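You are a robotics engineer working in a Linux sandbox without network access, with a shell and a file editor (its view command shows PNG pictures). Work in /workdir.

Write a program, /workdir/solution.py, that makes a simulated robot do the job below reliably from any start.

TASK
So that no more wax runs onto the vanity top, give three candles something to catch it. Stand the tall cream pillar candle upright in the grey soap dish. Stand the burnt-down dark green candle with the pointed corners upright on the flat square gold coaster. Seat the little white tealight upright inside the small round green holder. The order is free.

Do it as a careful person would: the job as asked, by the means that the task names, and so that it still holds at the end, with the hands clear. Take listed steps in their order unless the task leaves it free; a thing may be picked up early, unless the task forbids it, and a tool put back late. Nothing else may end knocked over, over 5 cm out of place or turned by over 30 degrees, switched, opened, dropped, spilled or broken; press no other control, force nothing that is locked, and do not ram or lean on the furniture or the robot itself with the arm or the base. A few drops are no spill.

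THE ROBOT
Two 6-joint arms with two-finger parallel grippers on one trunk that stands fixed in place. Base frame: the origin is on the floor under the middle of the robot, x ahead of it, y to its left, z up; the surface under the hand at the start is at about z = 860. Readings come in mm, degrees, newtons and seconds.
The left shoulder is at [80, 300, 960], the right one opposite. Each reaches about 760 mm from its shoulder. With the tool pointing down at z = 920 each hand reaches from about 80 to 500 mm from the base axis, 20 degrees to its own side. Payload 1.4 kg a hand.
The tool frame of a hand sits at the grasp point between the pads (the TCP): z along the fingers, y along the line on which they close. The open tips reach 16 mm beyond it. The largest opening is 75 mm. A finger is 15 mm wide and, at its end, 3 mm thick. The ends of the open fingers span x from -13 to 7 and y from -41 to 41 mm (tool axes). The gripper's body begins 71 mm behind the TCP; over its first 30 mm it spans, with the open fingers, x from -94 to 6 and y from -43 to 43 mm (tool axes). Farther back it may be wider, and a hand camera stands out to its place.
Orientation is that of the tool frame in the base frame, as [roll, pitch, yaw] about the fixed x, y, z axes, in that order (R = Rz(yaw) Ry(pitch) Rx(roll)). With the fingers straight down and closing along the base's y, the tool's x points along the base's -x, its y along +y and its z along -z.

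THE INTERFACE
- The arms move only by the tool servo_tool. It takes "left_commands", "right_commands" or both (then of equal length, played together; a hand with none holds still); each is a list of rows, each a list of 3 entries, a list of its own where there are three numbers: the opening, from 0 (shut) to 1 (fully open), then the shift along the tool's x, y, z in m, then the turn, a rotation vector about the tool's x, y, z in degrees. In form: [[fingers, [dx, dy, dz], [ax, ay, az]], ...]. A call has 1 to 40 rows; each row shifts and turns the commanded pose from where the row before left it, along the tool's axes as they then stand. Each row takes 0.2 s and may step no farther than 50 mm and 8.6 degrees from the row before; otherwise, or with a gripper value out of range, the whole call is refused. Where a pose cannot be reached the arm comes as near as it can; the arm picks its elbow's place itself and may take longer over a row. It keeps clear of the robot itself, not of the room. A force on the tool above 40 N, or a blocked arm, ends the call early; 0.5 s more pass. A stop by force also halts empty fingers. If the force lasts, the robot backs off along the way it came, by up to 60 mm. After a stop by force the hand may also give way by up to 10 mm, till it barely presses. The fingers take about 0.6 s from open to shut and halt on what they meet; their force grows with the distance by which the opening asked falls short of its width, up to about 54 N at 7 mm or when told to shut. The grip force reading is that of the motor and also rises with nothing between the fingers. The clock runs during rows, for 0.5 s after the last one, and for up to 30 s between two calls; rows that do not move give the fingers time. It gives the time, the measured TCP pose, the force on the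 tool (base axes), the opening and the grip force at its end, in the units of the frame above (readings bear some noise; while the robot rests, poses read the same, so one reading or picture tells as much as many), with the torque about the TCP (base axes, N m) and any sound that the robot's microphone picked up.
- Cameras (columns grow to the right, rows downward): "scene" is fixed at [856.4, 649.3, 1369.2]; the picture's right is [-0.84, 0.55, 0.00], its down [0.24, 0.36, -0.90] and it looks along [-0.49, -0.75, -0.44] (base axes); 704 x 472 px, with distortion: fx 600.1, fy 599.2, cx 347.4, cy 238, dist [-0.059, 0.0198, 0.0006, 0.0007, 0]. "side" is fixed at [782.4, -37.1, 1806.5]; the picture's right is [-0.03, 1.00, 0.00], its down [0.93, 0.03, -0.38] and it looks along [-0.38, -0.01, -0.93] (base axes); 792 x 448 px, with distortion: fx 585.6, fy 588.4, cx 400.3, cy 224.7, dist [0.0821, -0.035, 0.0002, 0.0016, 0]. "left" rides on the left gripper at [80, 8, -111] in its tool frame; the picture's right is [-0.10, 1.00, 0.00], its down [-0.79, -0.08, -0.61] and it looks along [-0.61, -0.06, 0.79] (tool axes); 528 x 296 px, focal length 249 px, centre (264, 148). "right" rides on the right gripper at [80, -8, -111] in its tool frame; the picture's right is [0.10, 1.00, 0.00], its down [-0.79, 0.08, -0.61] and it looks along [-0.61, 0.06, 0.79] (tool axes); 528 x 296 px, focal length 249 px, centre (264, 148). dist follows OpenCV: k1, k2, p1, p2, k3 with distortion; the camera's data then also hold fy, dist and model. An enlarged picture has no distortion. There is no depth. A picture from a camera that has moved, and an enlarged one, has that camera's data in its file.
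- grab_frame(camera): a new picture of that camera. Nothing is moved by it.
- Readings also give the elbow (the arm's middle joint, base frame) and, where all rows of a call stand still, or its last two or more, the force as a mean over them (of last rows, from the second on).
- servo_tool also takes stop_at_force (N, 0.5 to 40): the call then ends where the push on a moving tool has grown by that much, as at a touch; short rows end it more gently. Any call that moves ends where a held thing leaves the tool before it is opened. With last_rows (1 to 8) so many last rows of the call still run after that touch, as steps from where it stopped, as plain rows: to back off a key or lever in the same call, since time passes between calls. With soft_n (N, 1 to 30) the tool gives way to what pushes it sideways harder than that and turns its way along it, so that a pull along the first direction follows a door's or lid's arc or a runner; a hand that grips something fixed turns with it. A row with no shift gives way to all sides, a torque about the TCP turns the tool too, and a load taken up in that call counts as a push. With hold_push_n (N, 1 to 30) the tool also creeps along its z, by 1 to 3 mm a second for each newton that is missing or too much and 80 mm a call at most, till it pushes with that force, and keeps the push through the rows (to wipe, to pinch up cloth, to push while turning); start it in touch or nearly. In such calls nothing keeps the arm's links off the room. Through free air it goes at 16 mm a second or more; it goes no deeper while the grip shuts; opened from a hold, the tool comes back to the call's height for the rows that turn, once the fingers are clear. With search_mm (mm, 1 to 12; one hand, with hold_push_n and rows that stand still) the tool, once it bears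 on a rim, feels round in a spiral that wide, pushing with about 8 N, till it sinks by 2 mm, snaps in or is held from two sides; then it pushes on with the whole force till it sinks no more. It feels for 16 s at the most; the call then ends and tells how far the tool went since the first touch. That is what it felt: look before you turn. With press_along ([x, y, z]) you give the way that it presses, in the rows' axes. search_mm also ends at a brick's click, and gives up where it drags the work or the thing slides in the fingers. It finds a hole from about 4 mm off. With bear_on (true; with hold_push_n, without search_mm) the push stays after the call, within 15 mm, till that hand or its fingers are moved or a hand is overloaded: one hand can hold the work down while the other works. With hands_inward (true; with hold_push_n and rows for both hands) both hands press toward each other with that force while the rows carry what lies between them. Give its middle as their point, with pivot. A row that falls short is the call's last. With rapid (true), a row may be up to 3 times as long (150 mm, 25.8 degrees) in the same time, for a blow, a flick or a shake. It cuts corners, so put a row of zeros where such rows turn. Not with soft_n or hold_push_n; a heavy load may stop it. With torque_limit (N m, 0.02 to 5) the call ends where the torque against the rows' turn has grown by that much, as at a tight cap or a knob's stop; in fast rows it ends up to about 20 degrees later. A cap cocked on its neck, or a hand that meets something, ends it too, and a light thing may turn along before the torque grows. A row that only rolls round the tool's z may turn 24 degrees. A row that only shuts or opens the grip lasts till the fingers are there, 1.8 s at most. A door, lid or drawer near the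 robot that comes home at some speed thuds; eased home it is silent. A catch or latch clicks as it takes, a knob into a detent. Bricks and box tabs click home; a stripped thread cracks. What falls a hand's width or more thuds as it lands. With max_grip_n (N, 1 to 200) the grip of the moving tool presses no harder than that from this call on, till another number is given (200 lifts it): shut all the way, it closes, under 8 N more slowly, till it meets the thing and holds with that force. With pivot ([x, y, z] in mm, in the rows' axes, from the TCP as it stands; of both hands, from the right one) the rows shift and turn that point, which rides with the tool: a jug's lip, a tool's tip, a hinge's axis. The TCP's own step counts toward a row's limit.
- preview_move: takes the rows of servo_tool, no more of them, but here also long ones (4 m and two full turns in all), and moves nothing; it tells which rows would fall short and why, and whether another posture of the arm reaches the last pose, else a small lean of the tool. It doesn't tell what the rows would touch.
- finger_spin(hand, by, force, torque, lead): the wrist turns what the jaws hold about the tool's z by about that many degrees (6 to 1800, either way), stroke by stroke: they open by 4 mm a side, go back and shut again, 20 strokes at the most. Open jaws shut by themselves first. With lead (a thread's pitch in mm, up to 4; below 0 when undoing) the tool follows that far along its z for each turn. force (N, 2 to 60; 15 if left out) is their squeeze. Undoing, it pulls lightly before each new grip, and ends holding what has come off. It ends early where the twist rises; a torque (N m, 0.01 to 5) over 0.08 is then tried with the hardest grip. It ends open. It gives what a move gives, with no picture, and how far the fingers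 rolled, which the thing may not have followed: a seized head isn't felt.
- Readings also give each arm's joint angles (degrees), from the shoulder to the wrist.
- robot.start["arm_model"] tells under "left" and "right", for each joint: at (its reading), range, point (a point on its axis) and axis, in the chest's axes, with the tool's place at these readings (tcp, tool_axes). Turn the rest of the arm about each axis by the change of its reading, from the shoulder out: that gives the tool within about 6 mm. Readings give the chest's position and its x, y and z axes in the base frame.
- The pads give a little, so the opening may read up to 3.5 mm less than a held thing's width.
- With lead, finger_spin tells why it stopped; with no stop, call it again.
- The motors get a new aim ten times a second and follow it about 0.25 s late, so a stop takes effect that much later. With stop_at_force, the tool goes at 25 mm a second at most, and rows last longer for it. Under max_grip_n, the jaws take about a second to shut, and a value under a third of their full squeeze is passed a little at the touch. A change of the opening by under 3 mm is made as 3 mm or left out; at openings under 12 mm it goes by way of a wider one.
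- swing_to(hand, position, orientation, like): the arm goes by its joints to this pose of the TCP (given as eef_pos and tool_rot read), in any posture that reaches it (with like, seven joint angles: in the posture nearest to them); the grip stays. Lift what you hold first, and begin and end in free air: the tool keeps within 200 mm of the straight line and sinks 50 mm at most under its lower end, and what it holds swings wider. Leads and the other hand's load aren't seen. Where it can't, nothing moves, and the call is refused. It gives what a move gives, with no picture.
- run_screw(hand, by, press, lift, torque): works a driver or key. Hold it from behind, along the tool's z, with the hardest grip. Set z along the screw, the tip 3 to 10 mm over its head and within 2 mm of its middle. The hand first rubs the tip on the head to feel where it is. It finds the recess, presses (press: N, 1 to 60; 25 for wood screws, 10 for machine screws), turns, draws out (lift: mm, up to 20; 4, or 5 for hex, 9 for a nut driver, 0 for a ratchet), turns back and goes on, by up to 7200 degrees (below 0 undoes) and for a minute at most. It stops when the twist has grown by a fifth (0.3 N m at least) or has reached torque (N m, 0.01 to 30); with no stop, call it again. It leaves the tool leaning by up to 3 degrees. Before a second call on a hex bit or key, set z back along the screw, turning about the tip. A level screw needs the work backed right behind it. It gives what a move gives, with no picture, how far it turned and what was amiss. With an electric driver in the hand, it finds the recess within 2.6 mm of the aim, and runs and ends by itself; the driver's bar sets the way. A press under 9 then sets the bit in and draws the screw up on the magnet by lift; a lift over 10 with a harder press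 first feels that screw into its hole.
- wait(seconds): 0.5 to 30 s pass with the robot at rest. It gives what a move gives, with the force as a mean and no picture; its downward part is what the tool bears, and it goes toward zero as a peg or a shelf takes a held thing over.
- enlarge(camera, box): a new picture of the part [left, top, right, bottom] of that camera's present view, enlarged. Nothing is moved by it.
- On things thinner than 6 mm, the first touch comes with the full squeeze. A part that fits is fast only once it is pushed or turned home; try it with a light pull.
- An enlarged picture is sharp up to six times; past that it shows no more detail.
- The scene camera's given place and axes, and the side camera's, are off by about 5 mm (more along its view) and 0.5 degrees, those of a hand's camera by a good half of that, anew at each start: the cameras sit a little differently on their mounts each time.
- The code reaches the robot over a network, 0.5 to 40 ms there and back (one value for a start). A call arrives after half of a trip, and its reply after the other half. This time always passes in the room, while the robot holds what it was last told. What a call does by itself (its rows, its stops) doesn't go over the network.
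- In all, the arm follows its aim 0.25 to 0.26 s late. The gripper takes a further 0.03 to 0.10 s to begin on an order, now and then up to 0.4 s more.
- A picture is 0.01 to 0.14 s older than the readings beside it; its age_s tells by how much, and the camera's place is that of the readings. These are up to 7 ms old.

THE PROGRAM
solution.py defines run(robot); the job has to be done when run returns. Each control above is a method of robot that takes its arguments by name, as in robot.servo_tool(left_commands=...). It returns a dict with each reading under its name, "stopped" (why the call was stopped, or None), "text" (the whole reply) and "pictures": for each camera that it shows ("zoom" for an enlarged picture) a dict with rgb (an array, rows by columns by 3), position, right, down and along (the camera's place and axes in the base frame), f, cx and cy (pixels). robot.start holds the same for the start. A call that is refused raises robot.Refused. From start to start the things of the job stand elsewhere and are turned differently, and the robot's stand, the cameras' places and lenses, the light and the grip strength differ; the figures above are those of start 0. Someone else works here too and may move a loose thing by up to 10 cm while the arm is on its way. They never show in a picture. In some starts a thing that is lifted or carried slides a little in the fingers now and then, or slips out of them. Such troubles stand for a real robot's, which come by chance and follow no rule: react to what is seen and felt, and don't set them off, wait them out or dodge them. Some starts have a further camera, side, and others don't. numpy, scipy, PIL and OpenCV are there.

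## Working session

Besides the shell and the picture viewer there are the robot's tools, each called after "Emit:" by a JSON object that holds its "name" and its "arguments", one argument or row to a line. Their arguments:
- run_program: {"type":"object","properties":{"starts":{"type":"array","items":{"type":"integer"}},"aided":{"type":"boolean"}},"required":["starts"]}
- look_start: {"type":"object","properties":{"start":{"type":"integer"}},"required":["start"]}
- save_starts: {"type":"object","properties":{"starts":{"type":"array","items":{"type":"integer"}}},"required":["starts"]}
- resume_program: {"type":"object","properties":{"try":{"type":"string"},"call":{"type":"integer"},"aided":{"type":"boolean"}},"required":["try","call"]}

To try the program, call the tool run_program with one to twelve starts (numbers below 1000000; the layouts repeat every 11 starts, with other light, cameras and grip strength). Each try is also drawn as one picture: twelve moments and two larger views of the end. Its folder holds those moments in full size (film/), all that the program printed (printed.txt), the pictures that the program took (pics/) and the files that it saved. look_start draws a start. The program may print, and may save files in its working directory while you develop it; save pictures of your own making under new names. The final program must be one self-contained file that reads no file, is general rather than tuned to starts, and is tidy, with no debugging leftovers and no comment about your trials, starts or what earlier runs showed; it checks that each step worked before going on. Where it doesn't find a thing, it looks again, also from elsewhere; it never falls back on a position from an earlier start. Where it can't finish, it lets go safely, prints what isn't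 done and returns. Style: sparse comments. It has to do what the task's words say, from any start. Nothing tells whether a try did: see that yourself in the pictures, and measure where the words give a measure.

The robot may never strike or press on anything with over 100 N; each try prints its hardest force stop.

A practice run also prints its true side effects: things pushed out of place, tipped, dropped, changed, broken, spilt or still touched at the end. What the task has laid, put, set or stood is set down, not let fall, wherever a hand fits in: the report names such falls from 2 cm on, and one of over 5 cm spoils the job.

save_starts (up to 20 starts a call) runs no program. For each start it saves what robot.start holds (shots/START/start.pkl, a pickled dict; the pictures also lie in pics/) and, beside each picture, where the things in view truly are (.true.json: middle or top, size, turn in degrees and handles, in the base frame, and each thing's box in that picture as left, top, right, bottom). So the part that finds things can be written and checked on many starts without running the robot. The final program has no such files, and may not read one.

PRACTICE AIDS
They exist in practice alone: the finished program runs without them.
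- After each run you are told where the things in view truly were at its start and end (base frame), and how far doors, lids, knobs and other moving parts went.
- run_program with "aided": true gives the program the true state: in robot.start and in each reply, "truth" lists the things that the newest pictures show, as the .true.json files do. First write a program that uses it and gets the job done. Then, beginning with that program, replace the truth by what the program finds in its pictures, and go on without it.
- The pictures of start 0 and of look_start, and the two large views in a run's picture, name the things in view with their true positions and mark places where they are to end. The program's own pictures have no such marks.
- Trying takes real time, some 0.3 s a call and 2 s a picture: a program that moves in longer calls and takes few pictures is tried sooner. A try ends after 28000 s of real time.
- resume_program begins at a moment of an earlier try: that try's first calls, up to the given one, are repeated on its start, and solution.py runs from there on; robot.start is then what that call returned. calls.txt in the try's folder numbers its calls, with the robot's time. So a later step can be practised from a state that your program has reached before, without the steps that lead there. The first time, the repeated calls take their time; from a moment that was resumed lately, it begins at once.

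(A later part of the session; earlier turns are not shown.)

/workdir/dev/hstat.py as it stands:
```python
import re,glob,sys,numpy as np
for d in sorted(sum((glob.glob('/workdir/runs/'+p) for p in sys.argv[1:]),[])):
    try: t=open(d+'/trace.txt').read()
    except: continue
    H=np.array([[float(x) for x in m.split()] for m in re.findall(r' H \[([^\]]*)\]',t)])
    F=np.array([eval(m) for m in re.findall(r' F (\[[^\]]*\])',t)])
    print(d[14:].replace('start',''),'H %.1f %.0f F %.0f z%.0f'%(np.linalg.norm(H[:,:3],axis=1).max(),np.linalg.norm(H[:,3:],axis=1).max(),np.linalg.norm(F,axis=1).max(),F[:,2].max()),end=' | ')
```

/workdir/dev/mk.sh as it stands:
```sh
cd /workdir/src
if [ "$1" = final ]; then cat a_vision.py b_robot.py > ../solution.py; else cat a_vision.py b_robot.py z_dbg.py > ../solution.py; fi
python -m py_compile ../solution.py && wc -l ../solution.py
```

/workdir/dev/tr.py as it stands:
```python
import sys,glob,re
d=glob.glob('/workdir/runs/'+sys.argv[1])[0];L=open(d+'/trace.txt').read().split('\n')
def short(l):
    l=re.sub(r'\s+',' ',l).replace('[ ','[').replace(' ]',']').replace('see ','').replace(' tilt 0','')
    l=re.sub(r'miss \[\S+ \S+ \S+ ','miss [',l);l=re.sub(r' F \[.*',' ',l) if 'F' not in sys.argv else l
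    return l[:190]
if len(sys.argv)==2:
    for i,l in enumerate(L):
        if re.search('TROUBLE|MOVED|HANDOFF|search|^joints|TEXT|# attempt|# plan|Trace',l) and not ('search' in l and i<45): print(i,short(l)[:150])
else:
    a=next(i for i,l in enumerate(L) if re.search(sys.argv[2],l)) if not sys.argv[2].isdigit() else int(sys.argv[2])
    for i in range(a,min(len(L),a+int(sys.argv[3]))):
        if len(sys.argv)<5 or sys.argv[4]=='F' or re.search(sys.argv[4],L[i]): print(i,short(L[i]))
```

Emit:
{"name": "run_program", "arguments": {
  "starts": [111,112,113,114,115,116,117,118],
  "aided": true
}}

```text
start 111: the program ran to its end; ended at 284 s after 257 calls; force stops 0; side effects: none; picture: runs/028_start111/film.png
truly, at the start (base frame, mm): pillar candle middle [586.0, 113.0, 919.0], turned -100.0 degrees; soap dish middle [543.0, 306.0, 872.0], turned 87.0 degrees; burnt-down candle middle [600.0, -32.0, 892.0], turned -90.0 degrees; candle coaster middle [540.0, -170.0, 861.0], turned -90.0 degrees; tealight middle [500.0, -69.0, 868.0], turned 107.0 degrees; tealight holder top [493.0, 98.0, 868.0], turned -11.0 degrees; lighter safety slide middle [440.0, -434.0, 882.0], slid to 0.0 (shut 0.0, open 10.0); candle lighter middle [440.0, -504.0, 870.0], turned -90.0 degrees; plastic scraper middle [520.0, -435.0, 867.0], turned -90.0 degrees; lighter button middle [440.0, -484.0, 884.0], slid to -0.0 (shut 0.0, open 5.0); tealight holder middle [493.0, 98.0, 873.0], turned -11.0 degrees; small dish middle [655.0, -295.0, 875.0], turned -90.0 degrees; corner cabinet drawer middle [650.0, -455.0, 737.0], slid to 0.0 (shut 0.0, open 615.0); candle snuffer middle [713.0, 190.0, 877.0], turned 88.0 degrees; face cloth middle [468.0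, 648.0, 863.0], its own corners [[375.0, 745.0, 863.0], [369.0, 561.0, 864.0], [555.0, 554.0, 863.0], [560.0, 738.0, 863.0]], 100% lying open; top vanity drawer middle [651.0, 80.0, 742.0], slid to 0.0 (shut 0.0, open 615.0)
truly, at the end (base frame, mm): pillar candle middle [545.0, 306.0, 929.0], turned -80.0 degrees; soap dish middle [543.0, 306.0, 872.0], turned 87.0 degrees; burnt-down candle middle [542.0, -172.0, 894.0], turned -90.0 degrees; candle coaster middle [540.0, -170.0, 861.0], turned -90.0 degrees; tealight middle [494.0, 98.0, 876.0], turned 123.0 degrees; tealight holder top [493.0, 98.0, 868.0], turned -10.0 degrees; lighter safety slide middle [440.0, -434.0, 882.0], slid to 0.0 (shut 0.0, open 10.0); candle lighter middle [440.0, -504.0, 870.0], turned -90.0 degrees; lighter button middle [440.0, -484.0, 884.0], slid to -0.0 (shut 0.0, open 5.0); plastic scraper middle [520.0, -435.0, 867.0], turned -90.0 degrees; tealight holder middle [493.0, 98.0, 873.0], turned -10.0 degrees; small dish middle [655.0, -295.0, 875.0], turned -90.0 degrees; face cloth middle [468.0, 648.0, 863.0], its own corners [[375.0, 745.0, 863.0], [369.0, 561.0, 864.0], [555.0, 554.0, 863.0], [560.0, 738.0, 863.0]], 100% lying open
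truly, parts that move: lighter safety slide slides from 0 (shut) to 10 (open) mm: 0 at the start, 0 to 0 on the way, 0 at the end; lighter button slides from 0 (shut) to 5 (open) mm: -0 at the start, -0 to -0 on the way, -0 at the end; corner cabinet drawer slides from 0 (shut) to 615 (open) mm: 0 at the start, 0 to 0 on the way, 0 at the end; top vanity drawer slides from 0 (shut) to 615 (open) mm: 0 at the start, 0 to 0 on the way, 0 at the end; cool shot button slides from 0 (shut) to 4 (open) mm: -0 at the start, -0 to -0 on the way, -0 at the end; spray bottle trigger turns from 0 (shut) to 20 (open) degrees: -0 at the start, -0 to -0 on the way, -0 at the end; soap pump slides from 0 (shut) to 9 (open) mm: -0 at the start, -0 to -0 on the way, -0 at the end; second vanity drawer slides from 0 (shut) to 615 (open) mm: 0 at the start, 0 to 0 on the way, 0 at the end
Done: the pillar candle onto the soap dish
Done: the green candle onto the coaster
Done: the tealight onto the holder
calls 257 pics 146 clock 280.7 cpu 107

start 112: the program ran to its end; ended at 381 s after 336 calls; force stops 0; side effects: none; picture: runs/028_start112/film.png
truly, at the start (base frame, mm): pillar candle middle [617.0, 147.0, 919.0], turned 16.0 degrees; soap dish middle [480.0, 365.0, 872.0], turned 75.0 degrees; burnt-down candle middle [600.0, 18.0, 892.0], turned -90.0 degrees; candle coaster middle [540.0, -120.0, 861.0], turned -90.0 degrees; tealight middle [476.0, -37.0, 868.0], turned 27.0 degrees; tealight holder top [462.0, 138.0, 868.0], turned 155.0 degrees; candle lighter middle [440.0, -454.0, 870.0], turned -90.0 degrees; lighter button middle [440.0, -434.0, 884.0], slid to -0.0 (shut 0.0, open 5.0); plastic scraper middle [520.0, -385.0, 867.0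], turned -90.0 degrees; tealight holder middle [462.0, 138.0, 873.0], turned 155.0 degrees; small dish middle [655.0, -245.0, 875.0], turned -90.0 degrees; corner cabinet drawer middle [650.0, -405.0, 737.0], slid to 0.0 (shut 0.0, open 615.0); candle snuffer middle [713.0, 240.0, 877.0], turned 88.0 degrees; hair dryer middle [716.0, -489.0, 883.0], turned -90.0 degrees; top vanity drawer middle [651.0, 130.0, 742.0], slid to 0.0 (shut 0.0, open 615.0); cool shot button middle [701.0, -508.0, 887.0], slid to -0.0 (shut 0.0, open 4.0)
truly, at the end (base frame, mm): pillar candle middle [480.0, 364.0, 929.0], turned 36.0 degrees; soap dish middle [480.0, 365.0, 872.0], turned 76.0 degrees; burnt-down candle middle [543.0, -119.0, 894.0], turned -90.0 degrees; candle coaster middle [540.0, -120.0, 861.0], turned -90.0 degrees; tealight middle [461.0, 138.0, 876.0], turned 42.0 degrees; tealight holder top [462.0, 138.0, 868.0], turned 155.0 degrees; lighter button middle [440.0, -434.0, 884.0], slid to -0.0 (shut 0.0, open 5.0); candle lighter middle [440.0, -454.0, 870.0], turned -90.0 degrees; plastic scraper middle [520.0, -385.0, 867.0], turned -90.0 degrees; tealight holder middle [462.0, 138.0, 873.0], turned 155.0 degrees; small dish middle [655.0, -245.0, 875.0], turned -90.0 degrees
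truly, parts that move: lighter button slides from 0 (shut) to 5 (open) mm: -0 at the start, -0 to -0 on the way, -0 at the end; corner cabinet drawer slides from 0 (shut) to 615 (open) mm: 0 at the start, 0 to 0 on the way, 0 at the end; top vanity drawer slides from 0 (shut) to 615 (open) mm: 0 at the start, 0 to 0 on the way, 0 at the end; cool shot button slides from 0 (shut) to 4 (open) mm: -0 at the start, -0 to -0 on the way, -0 at the end; lighter safety slide slides from 0 (shut) to 10 (open) mm: 0 at the start, 0 to 0 on the way, 0 at the end; soap pump slides from 0 (shut) to 9 (open) mm: -0 at the start, -0 to -0 on the way, -0 at the end; second vanity drawer slides from 0 (shut) to 615 (open) mm: 0 at the start, 0 to 0 on the way, 0 at the end; vanity light switch turns from -25 (shut) to 25 (open) degrees: 25 at the start, 25 to 25 on the way, 25 at the end
side camera dropped
Hitch: the pillar candle slid in the fingers
Done: the pillar candle onto the soap dish
Done: the green candle onto the coaster
Done: the tealight onto the holder
calls 336 pics 174 clock 378.8 cpu 119

start 113: the program ran to its end; ended at 255 s after 227 calls; force stops 0; side effects: none; picture: runs/028_start113/film.png
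truly, at the start (base frame, mm): pillar candle middle [617.0, 230.0, 919.0], turned 68.0 degrees; soap dish middle [412.0, 340.0, 872.0], turned 60.0 degrees; burnt-down candle middle [600.0, 18.0, 892.0], turned -90.0 degrees; candle coaster middle [540.0, -120.0, 861.0], turned -90.0 degrees; tealight middle [433.0, 9.0, 868.0], turned -47.0 degrees; tealight holder top [410.0, 114.0, 868.0], turned -121.0 degrees; lighter safety slide middle [440.0, -384.0, 882.0], slid to 0.0 (shut 0.0, open 10.0); candle lighter middle [440.0, -454.0, 870.0], turned -90.0 degrees; lighter button middle [440.0, -434.0, 884.0], slid to -0.0 (shut 0.0, open 5.0); plastic scraper middle [520.0, -385.0, 867.0], turned -90.0 degrees; tealight holder middle [410.0, 114.0, 873.0], turned -121.0 degrees; small dish middle [655.0, -245.0, 875.0], turned -90.0 degrees; corner cabinet drawer middle [650.0, -405.0, 737.0], slid to 0.0 (shut 0.0, open 615.0); hair dryer middle [716.0, -489.0, 883.0], turned -90.0 degrees; cool shot button middle [701.0, -508.0, 887.0], slid to -0.0 (shut 0.0, open 4.0); hair dryer switch middle [712.0, -529.0, 907.0], slid to 0.0 (shut 0.0, open 28.0)
truly, at the end (base frame, mm): pillar candle middle [414.0, 339.0, 929.0], turned 81.0 degrees; soap dish middle [412.0, 340.0, 872.0], turned 60.0 degrees; burnt-down candle middle [541.0, -121.0, 894.0], turned -89.0 degrees; candle coaster middle [540.0, -120.0, 861.0], turned -90.0 degrees; tealight middle [411.0, 113.0, 876.0], turned -37.0 degrees; tealight holder top [410.0, 114.0, 868.0], turned -121.0 degrees; lighter safety slide middle [440.0, -384.0, 882.0], slid to 0.0 (shut 0.0, open 10.0); lighter button middle [440.0, -434.0, 884.0], slid to -0.0 (shut 0.0, open 5.0); candle lighter middle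 [440.0, -454.0, 870.0], turned -90.0 degrees; plastic scraper middle [520.0, -385.0, 867.0], turned -90.0 degrees; tealight holder middle [410.0, 114.0, 873.0], turned -121.0 degrees; vanity light switch middle [150.0, -685.0, 1175.0], turned to 25.0 degrees (shut -25.0, open 25.0); small dish middle [655.0, -245.0, 875.0], turned -90.0 degrees; hair dryer middle [716.0, -489.0, 883.0], turned -90.0 degrees
truly, parts that move: lighter safety slide slides from 0 (shut) to 10 (open) mm: 0 at the start, 0 to 0 on the way, 0 at the end; lighter button slides from 0 (shut) to 5 (open) mm: -0 at the start, -0 to -0 on the way, -0 at the end; corner cabinet drawer slides from 0 (shut) to 615 (open) mm: 0 at the start, 0 to 0 on the way, 0 at the end; cool shot button slides from 0 (shut) to 4 (open) mm: -0 at the start, -0 to -0 on the way, -0 at the end; hair dryer switch slides from 0 (shut) to 28 (open) mm: 0 at the start, 0 to 0 on the way, 0 at the end; vanity light switch turns from -25 (shut) to 25 (open) degrees: 25 at the start, 25 to 25 on the way, 25 at the end; top vanity drawer slides from 0 (shut) to 615 (open) mm: 0 at the start, 0 to 0 on the way, 0 at the end; soap pump slides from 0 (shut) to 9 (open) mm: -0 at the start, -0 to -0 on the way, -0 at the end
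side camera dropped
Done: the pillar candle onto the soap dish
Done: the green candle onto the coaster
Done: the tealight onto the holder
calls 227 pics 120 clock 253.3 cpu 85

start 114: the program ran to its end; ended at 320 s after 278 calls; force stops 0; side effects: none; picture: runs/028_start114/film.png
truly, at the start (base frame, mm): pillar candle middle [683.0, 252.0, 919.0], turned 4.0 degrees; soap dish middle [555.0, 312.0, 872.0], turned -101.0 degrees; burnt-down candle middle [650.0, -32.0, 892.0], turned -90.0 degrees; candle coaster middle [590.0, -170.0, 861.0], turned -90.0 degrees; tealight middle [498.0, -106.0, 868.0], turned -24.0 degrees; tealight holder top [512.0, 16.0, 868.0], turned 90.0 degrees; lighter safety slide middle [490.0, -434.0, 882.0], slid to 0.0 (shut 0.0, open 10.0); candle lighter middle [490.0, -504.0, 870.0], turned -90.0 degrees; lighter button middle [490.0, -484.0, 884.0], slid to -0.0 (shut 0.0, open 5.0); plastic scraper middle [570.0, -435.0, 867.0], turned -90.0 degrees; tealight holder middle [512.0, 16.0, 873.0], turned 90.0 degrees; small dish middle [705.0, -295.0, 875.0], turned -90.0 degrees; face cloth middle [518.0, 648.0, 863.0], its own corners [[425.0, 745.0, 863.0], [419.0, 561.0, 864.0], [605.0, 554.0, 863.0], [610.0, 738.0, 863.0]], 100% lying open; corner cabinet drawer middle [700.0, -455.0, 737.0], slid to 0.0 (shut 0.0, open 615.0); candle snuffer middle [763.0, 190.0, 877.0], turned 88.0 degrees; top vanity drawer middle [701.0, 80.0, 742.0], slid to 0.0 (shut 0.0, open 615.0)
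truly, at the end (base frame, mm): pillar candle middle [556.0, 312.0, 929.0], turned 16.0 degrees; soap dish middle [555.0, 312.0, 872.0], turned -101.0 degrees; burnt-down candle middle [591.0, -170.0, 894.0], turned -90.0 degrees; candle coaster middle [590.0, -170.0, 861.0], turned -90.0 degrees; tealight middle [512.0, 16.0, 876.0], turned -14.0 degrees; tealight holder top [512.0, 16.0, 868.0], turned 90.0 degrees; candle lighter middle [490.0, -504.0, 870.0], turned -90.0 degrees; lighter button middle [490.0, -484.0, 884.0], slid to -0.0 (shut 0.0, open 5.0); plastic scraper middle [570.0, -435.0, 867.0], turned -90.0 degrees; tealight holder middle [512.0, 16.0, 873.0], turned 90.0 degrees; face cloth middle [518.0, 648.0, 863.0], its own corners [[425.0, 745.0, 863.0], [419.0, 561.0, 864.0], [605.0, 554.0, 863.0], [610.0, 738.0, 863.0]], 100% lying open; vanity light switch middle [200.0, -735.0, 1175.0], turned to 25.0 degrees (shut -25.0, open 25.0)
truly, parts that move: lighter safety slide slides from 0 (shut) to 10 (open) mm: 0 at the start, 0 to 0 on the way, 0 at the end; lighter button slides from 0 (shut) to 5 (open) mm: -0 at the start, -0 to -0 on the way, -0 at the end; corner cabinet drawer slides from 0 (shut) to 615 (open) mm: 0 at the start, 0 to 0 on the way, 0 at the end; top vanity drawer slides from 0 (shut) to 615 (open) mm: 0 at the start, 0 to 0 on the way, 0 at the end; cool shot button slides from 0 (shut) to 4 (open) mm: -0 at the start, -0 to -0 on the way, -0 at the end; vanity light switch turns from -25 (shut) to 25 (open) degrees: 25 at the start, 25 to 25 on the way, 25 at the end; soap pump slides from 0 (shut) to 9 (open) mm: -0 at the start, -0 to -0 on the way, -0 at the end; second vanity drawer slides from 0 (shut) to 615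 (open) mm: 0 at the start, 0 to 0 on the way, 0 at the end
Hitch: the left hand doesn't see the pillar candle where it was
Done: the pillar candle onto the soap dish
Done: the green candle onto the coaster
Done: the tealight onto the holder
calls 278 pics 145 clock 318.5 cpu 113

start 115: the program ran to its end; ended at 282 s after 246 calls; force stops 0; side effects: none; picture: runs/028_start115/film.png
truly, at the start (base frame, mm): pillar candle middle [625.0, 158.0, 919.0], turned -75.0 degrees; soap dish middle [434.0, 319.0, 872.0], turned -9.0 degrees; burnt-down candle middle [600.0, -32.0, 892.0], turned -90.0 degrees; candle coaster middle [540.0, -170.0, 861.0], turned -90.0 degrees; tealight middle [457.0, 69.0, 868.0], turned -150.0 degrees; tealight holder top [378.0, 89.0, 868.0], turned -174.0 degrees; lighter safety slide middle [440.0, -434.0, 882.0], slid to 0.0 (shut 0.0, open 10.0); candle lighter middle [440.0, -504.0, 870.0], turned -90.0 degrees; plastic scraper middle [520.0, -435.0, 867.0], turned -90.0 degrees; lighter button middle [440.0, -484.0, 884.0], slid to -0.0 (shut 0.0, open 5.0); tealight holder middle [378.0, 89.0, 873.0], turned -174.0 degrees; small dish middle [655.0, -295.0, 875.0], turned -90.0 degrees; corner cabinet drawer middle [650.0, -455.0, 737.0], slid to 0.0 (shut 0.0, open 615.0); hair dryer middle [716.0, -539.0, 883.0], turned -90.0 degrees; face cloth middle [468.0, 648.0, 863.0], its own corners [[375.0, 745.0, 863.0], [369.0, 561.0, 864.0], [555.0, 554.0, 863.0], [560.0, 738.0, 863.0]], 100% lying open; bath oil bottle middle [789.0, -291.0, 919.0], turned -125.0 degrees
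truly, at the end (base frame, mm): pillar candle middle [436.0, 319.0, 929.0], turned -60.0 degrees; soap dish middle [434.0, 319.0, 872.0], turned -9.0 degrees; burnt-down candle middle [543.0, -172.0, 894.0], turned -90.0 degrees; candle coaster middle [540.0, -170.0, 861.0], turned -90.0 degrees; tealight middle [380.0, 89.0, 876.0], turned -154.0 degrees; tealight holder top [378.0, 89.0, 868.0], turned -174.0 degrees; lighter safety slide middle [440.0, -434.0, 882.0], slid to 0.0 (shut 0.0, open 10.0); candle lighter middle [440.0, -504.0, 870.0], turned -90.0 degrees; lighter button middle [440.0, -484.0, 884.0], slid to -0.0 (shut 0.0, open 5.0); plastic scraper middle [520.0, -435.0, 867.0], turned -90.0 degrees; tealight holder middle [378.0, 89.0, 873.0], turned -174.0 degrees; small dish middle [655.0, -295.0, 875.0], turned -90.0 degrees; face cloth middle [468.0, 648.0, 863.0], its own corners [[375.0, 745.0, 863.0], [369.0, 561.0, 864.0], [555.0, 554.0, 863.0], [560.0, 738.0, 863.0]], 100% lying open; vanity light switch middle [150.0, -735.0, 1175.0], turned to 25.0 degrees (shut -25.0, open 25.0)
truly, parts that move: lighter safety slide slides from 0 (shut) to 10 (open) mm: 0 at the start, 0 to 0 on the way, 0 at the end; lighter button slides from 0 (shut) to 5 (open) mm: -0 at the start, -0 to -0 on the way, -0 at the end; corner cabinet drawer slides from 0 (shut) to 615 (open) mm: 0 at the start, 0 to 0 on the way, 0 at the end; cool shot button slides from 0 (shut) to 4 (open) mm: -0 at the start, -0 to -0 on the way, -0 at the end; vanity light switch turns from -25 (shut) to 25 (open) degrees: 25 at the start, 25 to 25 on the way, 25 at the end; top vanity drawer slides from 0 (shut) to 615 (open) mm: 0 at the start, 0 to 0 on the way, 0 at the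 end; soap pump slides from 0 (shut) to 9 (open) mm: -0 at the start, -0 to -0 on the way, -0 at the end; second vanity drawer slides from 0 (shut) to 615 (open) mm: 0 at the start, 0 to 0 on the way, 0 at the end
Done: the pillar candle onto the soap dish
Done: the green candle onto the coaster
Done: the tealight onto the holder
calls 246 pics 144 clock 277.3 cpu 115

start 116: the program ran to its end; ended at 274 s after 255 calls; force stops 0; side effects: none; picture: runs/028_start116/film.png
truly, at the start (base frame, mm): pillar candle middle [589.0, 153.0, 919.0], turned -69.0 degrees; soap dish middle [458.0, 224.0, 872.0], turned -176.0 degrees; burnt-down candle middle [600.0, -32.0, 892.0], turned -90.0 degrees; candle coaster middle [540.0, -170.0, 861.0], turned -90.0 degrees; tealight middle [413.0, -188.0, 868.0], turned 28.0 degrees; tealight holder top [403.0, 22.0, 868.0], turned -78.0 degrees; lighter safety slide middle [440.0, -434.0, 882.0], slid to 0.0 (shut 0.0, open 10.0); candle lighter middle [440.0, -504.0, 870.0], turned -90.0 degrees; plastic scraper middle [520.0, -435.0, 867.0], turned -90.0 degrees; small dish middle [655.0, -295.0, 875.0], turned -90.0 degrees; tealight holder middle [403.0, 22.0, 873.0], turned -78.0 degrees; corner cabinet drawer middle [650.0, -455.0, 737.0], slid to 0.0 (shut 0.0, open 615.0); hair dryer middle [716.0, -539.0, 883.0], turned -90.0 degrees; face cloth middle [468.0, 648.0, 863.0], its own corners [[375.0, 745.0, 863.0], [369.0, 561.0, 864.0], [555.0, 554.0, 863.0], [560.0, 738.0, 863.0]], 100% lying open; bath oil bottle middle [789.0, -291.0, 919.0], turned -125.0 degrees; cool shot button middle [701.0, -558.0, 887.0], slid to -0.0 (shut 0.0, open 4.0)
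truly, at the end (base frame, mm): pillar candle middle [457.0, 225.0, 929.0], turned -65.0 degrees; soap dish middle [458.0, 224.0, 872.0], turned -176.0 degrees; burnt-down candle middle [542.0, -170.0, 894.0], turned -89.0 degrees; candle coaster middle [540.0, -170.0, 861.0], turned -90.0 degrees; tealight middle [402.0, 22.0, 876.0], turned 53.0 degrees; tealight holder top [403.0, 22.0, 868.0], turned -78.0 degrees; candle lighter middle [440.0, -504.0, 870.0], turned -90.0 degrees; lighter button middle [440.0, -484.0, 884.0], slid to -0.0 (shut 0.0, open 5.0); plastic scraper middle [520.0, -435.0, 867.0], turned -90.0 degrees; tealight holder middle [403.0, 22.0, 873.0], turned -78.0 degrees; small dish middle [655.0, -295.0, 875.0], turned -90.0 degrees; face cloth middle [468.0, 648.0, 863.0], its own corners [[375.0, 745.0, 863.0], [369.0, 561.0, 864.0], [555.0, 554.0, 863.0], [560.0, 738.0, 863.0]], 100% lying open
truly, parts that move: lighter safety slide slides from 0 (shut) to 10 (open) mm: 0 at the start, 0 to 0 on the way, 0 at the end; corner cabinet drawer slides from 0 (shut) to 615 (open) mm: 0 at the start, 0 to 0 on the way, 0 at the end; cool shot button slides from 0 (shut) to 4 (open) mm: -0 at the start, -0 to -0 on the way, -0 at the end; lighter button slides from 0 (shut) to 5 (open) mm: -0 at the start, -0 to -0 on the way, -0 at the end; top vanity drawer slides from 0 (shut) to 615 (open) mm: 0 at the start, 0 to 0 on the way, 0 at the end; soap pump slides from 0 (shut) to 9 (open) mm: -0 at the start, -0 to -0 on the way, -0 at the end; second vanity drawer slides from 0 (shut) to 615 (open) mm: 0 at the start, 0 to 0 on the way, 0 at the end
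side camera dropped
Done: the pillar candle onto the soap dish
Done: the green candle onto the coaster
Done: the tealight onto the holder
calls 255 pics 139 clock 272.7 cpu 90

start 117: the program ran to its end; ended at 300 s after 262 calls; force stops 0; side effects: none; picture: runs/028_start117/film.png
truly, at the start (base frame, mm): pillar candle middle [652.0, 143.0, 919.0], turned 12.0 degrees; soap dish middle [457.0, 234.0, 872.0], turned 97.0 degrees; burnt-down candle middle [650.0, -82.0, 892.0], turned -90.0 degrees; candle coaster middle [590.0, -220.0, 861.0], turned -90.0 degrees; tealight middle [500.0, -175.0, 868.0], turned 36.0 degrees; tealight holder top [481.0, 77.0, 868.0], turned 166.0 degrees; lighter safety slide middle [490.0, -484.0, 882.0], slid to 0.0 (shut 0.0, open 10.0); candle lighter middle [490.0, -554.0, 870.0], turned -90.0 degrees; plastic scraper middle [570.0, -485.0, 867.0], turned -90.0 degrees; lighter button middle [490.0, -534.0, 884.0], slid to -0.0 (shut 0.0, open 5.0); tealight holder middle [481.0, 77.0, 873.0], turned 166.0 degrees; small dish middle [705.0, -345.0, 875.0], turned -90.0 degrees; face cloth middle [518.0, 598.0, 863.0], its own corners [[425.0, 695.0, 863.0], [419.0, 511.0, 864.0], [605.0, 504.0, 863.0], [610.0, 688.0, 863.0]], 100% lying open; corner cabinet drawer middle [700.0, -505.0, 737.0], slid to 0.0 (shut 0.0, open 615.0); hair dryer middle [766.0, -589.0, 883.0], turned -90.0 degrees; bath oil bottle middle [839.0, -341.0, 919.0], turned -125.0 degrees
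truly, at the end (base frame, mm): pillar candle middle [459.0, 233.0, 929.0], turned 18.0 degrees; soap dish middle [457.0, 234.0, 872.0], turned 97.0 degrees; burnt-down candle middle [591.0, -219.0, 894.0], turned -87.0 degrees; candle coaster middle [590.0, -220.0, 861.0], turned -90.0 degrees; tealight middle [481.0, 77.0, 876.0], turned 67.0 degrees; tealight holder top [481.0, 77.0, 868.0], turned 166.0 degrees; candle lighter middle [490.0, -554.0, 870.0], turned -90.0 degrees; lighter button middle [490.0, -534.0, 884.0], slid to -0.0 (shut 0.0, open 5.0); tealight holder middle [481.0, 77.0, 873.0], turned 166.0 degrees; plastic scraper middle [570.0, -485.0, 867.0], turned -90.0 degrees; face cloth middle [518.0, 598.0, 863.0], its own corners [[425.0, 695.0, 863.0], [419.0, 511.0, 864.0], [605.0, 504.0, 863.0], [610.0, 688.0, 863.0]], 100% lying open
truly, parts that move: lighter safety slide slides from 0 (shut) to 10 (open) mm: 0 at the start, 0 to 0 on the way, 0 at the end; lighter button slides from 0 (shut) to 5 (open) mm: -0 at the start, -0 to -0 on the way, -0 at the end; corner cabinet drawer slides from 0 (shut) to 615 (open) mm: 0 at the start, 0 to 0 on the way, 0 at the end; top vanity drawer slides from 0 (shut) to 615 (open) mm: 0 at the start, 0 to 0 on the way, 0 at the end; spray bottle trigger turns from 0 (shut) to 20 (open) degrees: -0 at the start, -0 to -0 on the way, -0 at the end; soap pump slides from 0 (shut) to 9 (open) mm: -0 at the start, -0 to -0 on the way, -0 at the end; candle warmer switch slides from 0 (shut) to 17 (open) mm: 0 at the start, 0 to 0 on the way, 0 at the end; second vanity drawer slides from 0 (shut) to 615 (open) mm: 0 at the start, 0 to 0 on the way, 0 at the end
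side camera dropped
Hitch: the right hand doesn't see the green candle where it was
Done: the pillar candle onto the soap dish
Done: the green candle onto the coaster
Done: the tealight onto the holder
calls 262 pics 142 clock 298.9 cpu 102

start 118: the program ran to its end; ended at 242 s after 216 calls; force stops 0; side effects: none; picture: runs/028_start118/film.png
truly, at the start (base frame, mm): pillar candle middle [552.0, 197.0, 919.0], turned -169.0 degrees; soap dish middle [473.0, 333.0, 872.0], turned -21.0 degrees; burnt-down candle middle [550.0, 18.0, 892.0], turned -90.0 degrees; candle coaster middle [490.0, -120.0, 861.0], turned -90.0 degrees; tealight middle [326.0, 106.0, 868.0], turned -107.0 degrees; tealight holder top [392.0, -17.0, 868.0], turned -96.0 degrees; candle lighter middle [390.0, -454.0, 870.0], turned -90.0 degrees; lighter button middle [390.0, -434.0, 884.0], slid to -0.0 (shut 0.0, open 5.0); plastic scraper middle [470.0, -385.0, 867.0], turned -90.0 degrees; tealight holder middle [392.0, -17.0, 873.0], turned -96.0 degrees; small dish middle [605.0, -245.0, 875.0], turned -90.0 degrees; corner cabinet drawer middle [600.0, -405.0, 737.0], slid to 0.0 (shut 0.0, open 615.0); candle snuffer middle [663.0, 240.0, 877.0], turned 88.0 degrees; top vanity drawer middle [601.0, 130.0, 742.0], slid to 0.0 (shut 0.0, open 615.0); hair dryer middle [666.0, -489.0, 883.0], turned -90.0 degrees; cool shot button middle [651.0, -508.0, 887.0], slid to -0.0 (shut 0.0, open 4.0)
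truly, at the end (base frame, mm): pillar candle middle [472.0, 332.0, 929.0], turned -148.0 degrees; soap dish middle [473.0, 333.0, 872.0], turned -21.0 degrees; burnt-down candle middle [492.0, -120.0, 894.0], turned -90.0 degrees; candle coaster middle [490.0, -120.0, 861.0], turned -90.0 degrees; tealight middle [391.0, -18.0, 876.0], turned -115.0 degrees; tealight holder top [392.0, -17.0, 868.0], turned -96.0 degrees; lighter button middle [390.0, -434.0, 884.0], slid to -0.0 (shut 0.0, open 5.0); candle lighter middle [390.0, -454.0, 870.0], turned -90.0 degrees; plastic scraper middle [470.0, -385.0, 867.0], turned -90.0 degrees; small dish middle [605.0, -245.0, 875.0], turned -90.0 degrees; tealight holder middle [392.0, -17.0, 873.0], turned -96.0 degrees; hair dryer middle [666.0, -489.0, 883.0], turned -90.0 degrees; candle snuffer middle [663.0, 240.0, 877.0], turned 88.0 degrees; cool shot button middle [651.0, -508.0, 887.0], slid to -0.0 (shut 0.0, open 4.0); face cloth middle [418.0, 698.0, 863.0], its own corners [[325.0, 795.0, 863.0], [319.0, 611.0, 864.0], [505.0, 604.0, 863.0], [510.0, 788.0, 863.0]], 100% lying open; hair dryer switch middle [662.0, -529.0, 907.0], slid to 0.0 (shut 0.0, open 28.0)
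truly, parts that move: lighter button slides from 0 (shut) to 5 (open) mm: -0 at the start, -0 to -0 on the way, -0 at the end; corner cabinet drawer slides from 0 (shut) to 615 (open) mm: 0 at the start, 0 to 0 on the way, 0 at the end; top vanity drawer slides from 0 (shut) to 615 (open) mm: 0 at the start, 0 to 0 on the way, 0 at the end; cool shot button slides from 0 (shut) to 4 (open) mm: -0 at the start, -0 to -0 on the way, -0 at the end; hair dryer switch slides from 0 (shut) to 28 (open) mm: 0 at the start, 0 to 0 on the way, 0 at the end; vanity light switch turns from -25 (shut) to 25 (open) degrees: 25 at the start, 25 to 25 on the way, 25 at the end; lighter safety slide slides from 0 (shut) to 10 (open) mm: 0 at the start, 0 to 0 on the way, 0 at the end; spray bottle trigger turns from 0 (shut) to 20 (open) degrees: -0 at the start, -0 to -0 on the way, -0 at the end
side camera dropped
Done: the pillar candle onto the soap dish
Done: the green candle onto the coaster
Done: the tealight onto the holder
calls 216 pics 113 clock 239.4 cpu 75
```

```bash
cd /workdir/dev; python tr.py 028_start112 | cut -c1-160; python tr.py 028_start112 'MOVED' 8 'pillar|#' | cut -c1-160; for s in 114 117; do python tr.py 028_start$s | grep -E "MOVED|TROUBLE" | cut -c1-140; done; python hstat.py '028_*'
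```

```text
47  search green candle right False
50  search green candle scene False
62  search green candle left True
72 # attempt pillar candle
73 # plan left -15.737833629093545 39
90  t47 c53 pillar left q0.84 c1.00 k0.9 ok HANDOFF [615.1 143.4 860.2] yaw3 lean0.1 d0.2 err [-1.8 -3.6 0.7] H [-2.1 0.2 -1.7 6.9 -1.2 -5.8]
116  t58 c75 pillar left q0.85 c0.60 k1.0 ok MOVED [570.8 206. 862.4] yaw9 lean1.7 d46.9 err [-0. -0.3 0.9] tilt 2 H [-2.5 1.1 -2.4 6.4 -0.8 -3.7]
118 # TROUBLE the pillar candle slid in the fingers
148 # attempt pillar candle
150 # plan left -10.785937401060906 33
263 # attempt green candle
264 # plan right 0.44154096604384563 46
281  t142 c183 green right q0.93 c1.00 k0.9 ok HANDOFF [597. 16.5 859.9] yaw-0 lean0.0 d0.1 err [-3. -1.5 -0.1] H [-0.7 4.5 -2.1 7.7 -14.1 12.2]
297  search coaster scene False
298  search coaster left False
299  search coaster right False
303  search coaster scene False
304  search coaster left False
305  search coaster right False
391 # attempt tealight
392 # plan left -39.59449796875483 21
530 joints left [0.4 0.7 -0.2 1. 1. 1.]
531 joints right [-0.5 0.4 0.4 2. 0. -0.7]
116  t58 c75 pillar left q0.85 c0.60 k1.0 ok MOVED [570.8 206. 862.4] yaw9 lean1.7 d46.9 err [-0. -0.3 0.9] tilt 2 H [-2.5 1.1 -2.4 6.4 -0.8 -3.7]
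118 # TROUBLE the pillar candle slid in the fingers
119 # set_aside left pillar candle [614.9 143.6 860.]
120 # lower left [570.8 205.9 858.]
40  t21 c22 pillar scene q0.98 c1.00 k0.9 ok MOVED [636.5 190.7 860.2] yaw1 lean0.1 d75.5 err [-4.3 0.7 0.7] 
54 # TROUBLE the left hand doesn't the pillar candle where it was
152 # TROUBLE the right hand doesn't the green candle where it was
169  t87 c110 green scene q0.58 c1.00 k0.8 FAIL MOVED [648. -85.9 860.1] yaw-1 lean0.1 d0.0 err [-18. -78.8 0.1] 
284  t141 c189 coaste scene q0.61 c0.50 k0.0 FAIL MOVED [588.6 -224.8 859.8] yaw-1 lean0.2 d0.0 err [-1.4 -4.8 -0.2] 
302  t151 c197 coaste scene q0.64 c0.49 k0.0 FAIL MOVED [588.2 -225. 859.8] yaw-1 lean0.2 d0.0 err [-1.8 -5. -0.2] 
028_111 H 4.6 9 F 13 z2 | 028_112 H 6.0 23 F 11 z6 | 028_113 H 4.1 17 F 9 z4 | 028_114 H 8.5 19 F 13 z2 | 028_115 H 8.5 6 F 12 z3 | 028_116 H 4.0 9 F 13 z3 | 028_117 H 3.4 12 F 13 z3 | 028_118 H 1.9 8 F 8 z4 | 
```

```bash
cd /workdir; bash dev/mk.sh final; cp solution.py final_v6.py; awk 'length>120' solution.py | wc -l; grep -niE "trial|start[ _]?[0-9]|debug|truth|open\(|pickle|earlier|DBG" solution.py; diff final_v5.py solution.py
```

```text
1260 ../solution.py
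0
548c548,549
<             yield [np.r_[0, 0, 0, -belief.world(parent)[2, :3] * depth] for depth in (-6, 8, 16, 26)]
---
>             depths = -6, *np.arange(8, shape.height / 2 + 1, 9)
>             yield [np.r_[0, 0, 0, -belief.world(parent)[2, :3] * depth] for depth in depths]
577c578,579
<             if best and best.quality > 0.8:
---
>             # A held candle's sides still match when it has slid along them.
>             if best and best.quality > (0.9 if belief.parent[name] else 0.8):
697c699,700
<         self.opening, self.load, self.sag = 1.0, None, NONE
---
>         self.opening, self.sag = 1.0, NONE
>         self.load = self.first_grip = None
849a853,856
>     def standing(self, job, level=TABLE):
>         """The candle's pose if it stood upright at this level, right under where it is."""
>         return upright([*self.place_of(job.candle)[:2], level], self.yaw_of(job.candle))
> 
1040a1048
>         arm.first_grip = self.grip_of(arm)
1046c1054,1058
<     def watch(self, arm, job, cameras=None):
---
>     def require_grip(self, arm):
>         if norm(step_between(arm.first_grip, self.grip_of(arm))[3:]) > SHAPES[arm.load].height / 6 + 3:
>             raise Trouble(f"the {arm.load} slid in the fingers")
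> 
>     def watch(self, arm, job, closely=True):
1050,1052c1062,1066
<         self.lost = {job.catcher} - self.eyes.look([job.catcher, job.candle], cameras)
<         if cameras:
<             self.lost -= self.eyes.look(self.lost)
---
>         # The hand's own camera comes first: to the others, a slide looks like an error of the arm.
>         both = [job.catcher, job.candle]
>         seen = self.eyes.look([job.candle] if closely else both, [arm.hand])
>         seen |= self.eyes.look(both if closely else {job.catcher} - seen)
>         self.lost = {job.catcher} - seen
1056c1070
<         held, lifted = self.grip_of(arm), drawn_back(arm.pose(), 10, 24)
---
>         lifted = drawn_back(arm.pose(), 10, 24)
1063,1064c1077
<         if norm(self.grip_of(arm)[:3, 3] - held[:3, 3]) > SHAPES[job.candle].height / 6 + 3:
<             raise Trouble(f"the {job.candle} slid in the fingers")
---
>         self.require_grip(arm)
1071a1085,1087
>     def has_room(self, arm, job, spot):
>         return self.pose_cost(arm, job, self.hand_for(arm, spot), ()) < 35
> 
1089c1105,1107
<                 self.watch(arm, job, [arm.hand])
---
>                 self.watch(arm, job, closely=False)
>                 if self.has_room(arm, job, self.standing(job)):
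>                     self.require_grip(arm)
1150c1168
<         self.belief.put(job.candle, upright([*self.place_of(job.candle)[:2], level], self.yaw_of(job.candle)), SET_DOWN)
---
>         self.belief.put(job.candle, self.standing(job, level), SET_DOWN)
1157c1175
<         here = upright([*self.place_of(job.candle)[:2], TABLE], self.yaw_of(job.candle))
---
>         here = self.standing(job)
1160,1162c1178,1179
<             if self.pose_cost(arm, job, self.hand_for(arm, spot), ()) < 35:
<                 if not share or self.carry(arm, job, shifted(spot, UP * 20)):
<                     return self.lower(arm, shifted(spot, -2 * UP))
---
>             if self.has_room(arm, job, spot) and (not share or self.carry(arm, job, shifted(spot, UP * 20))):
>                 return self.lower(arm, shifted(spot, -2 * UP))
1211c1228
<         origin = upright([*self.place_of(job.candle)[:2], TABLE], self.yaw_of(job.candle))
---
>         origin = self.standing(job)
```

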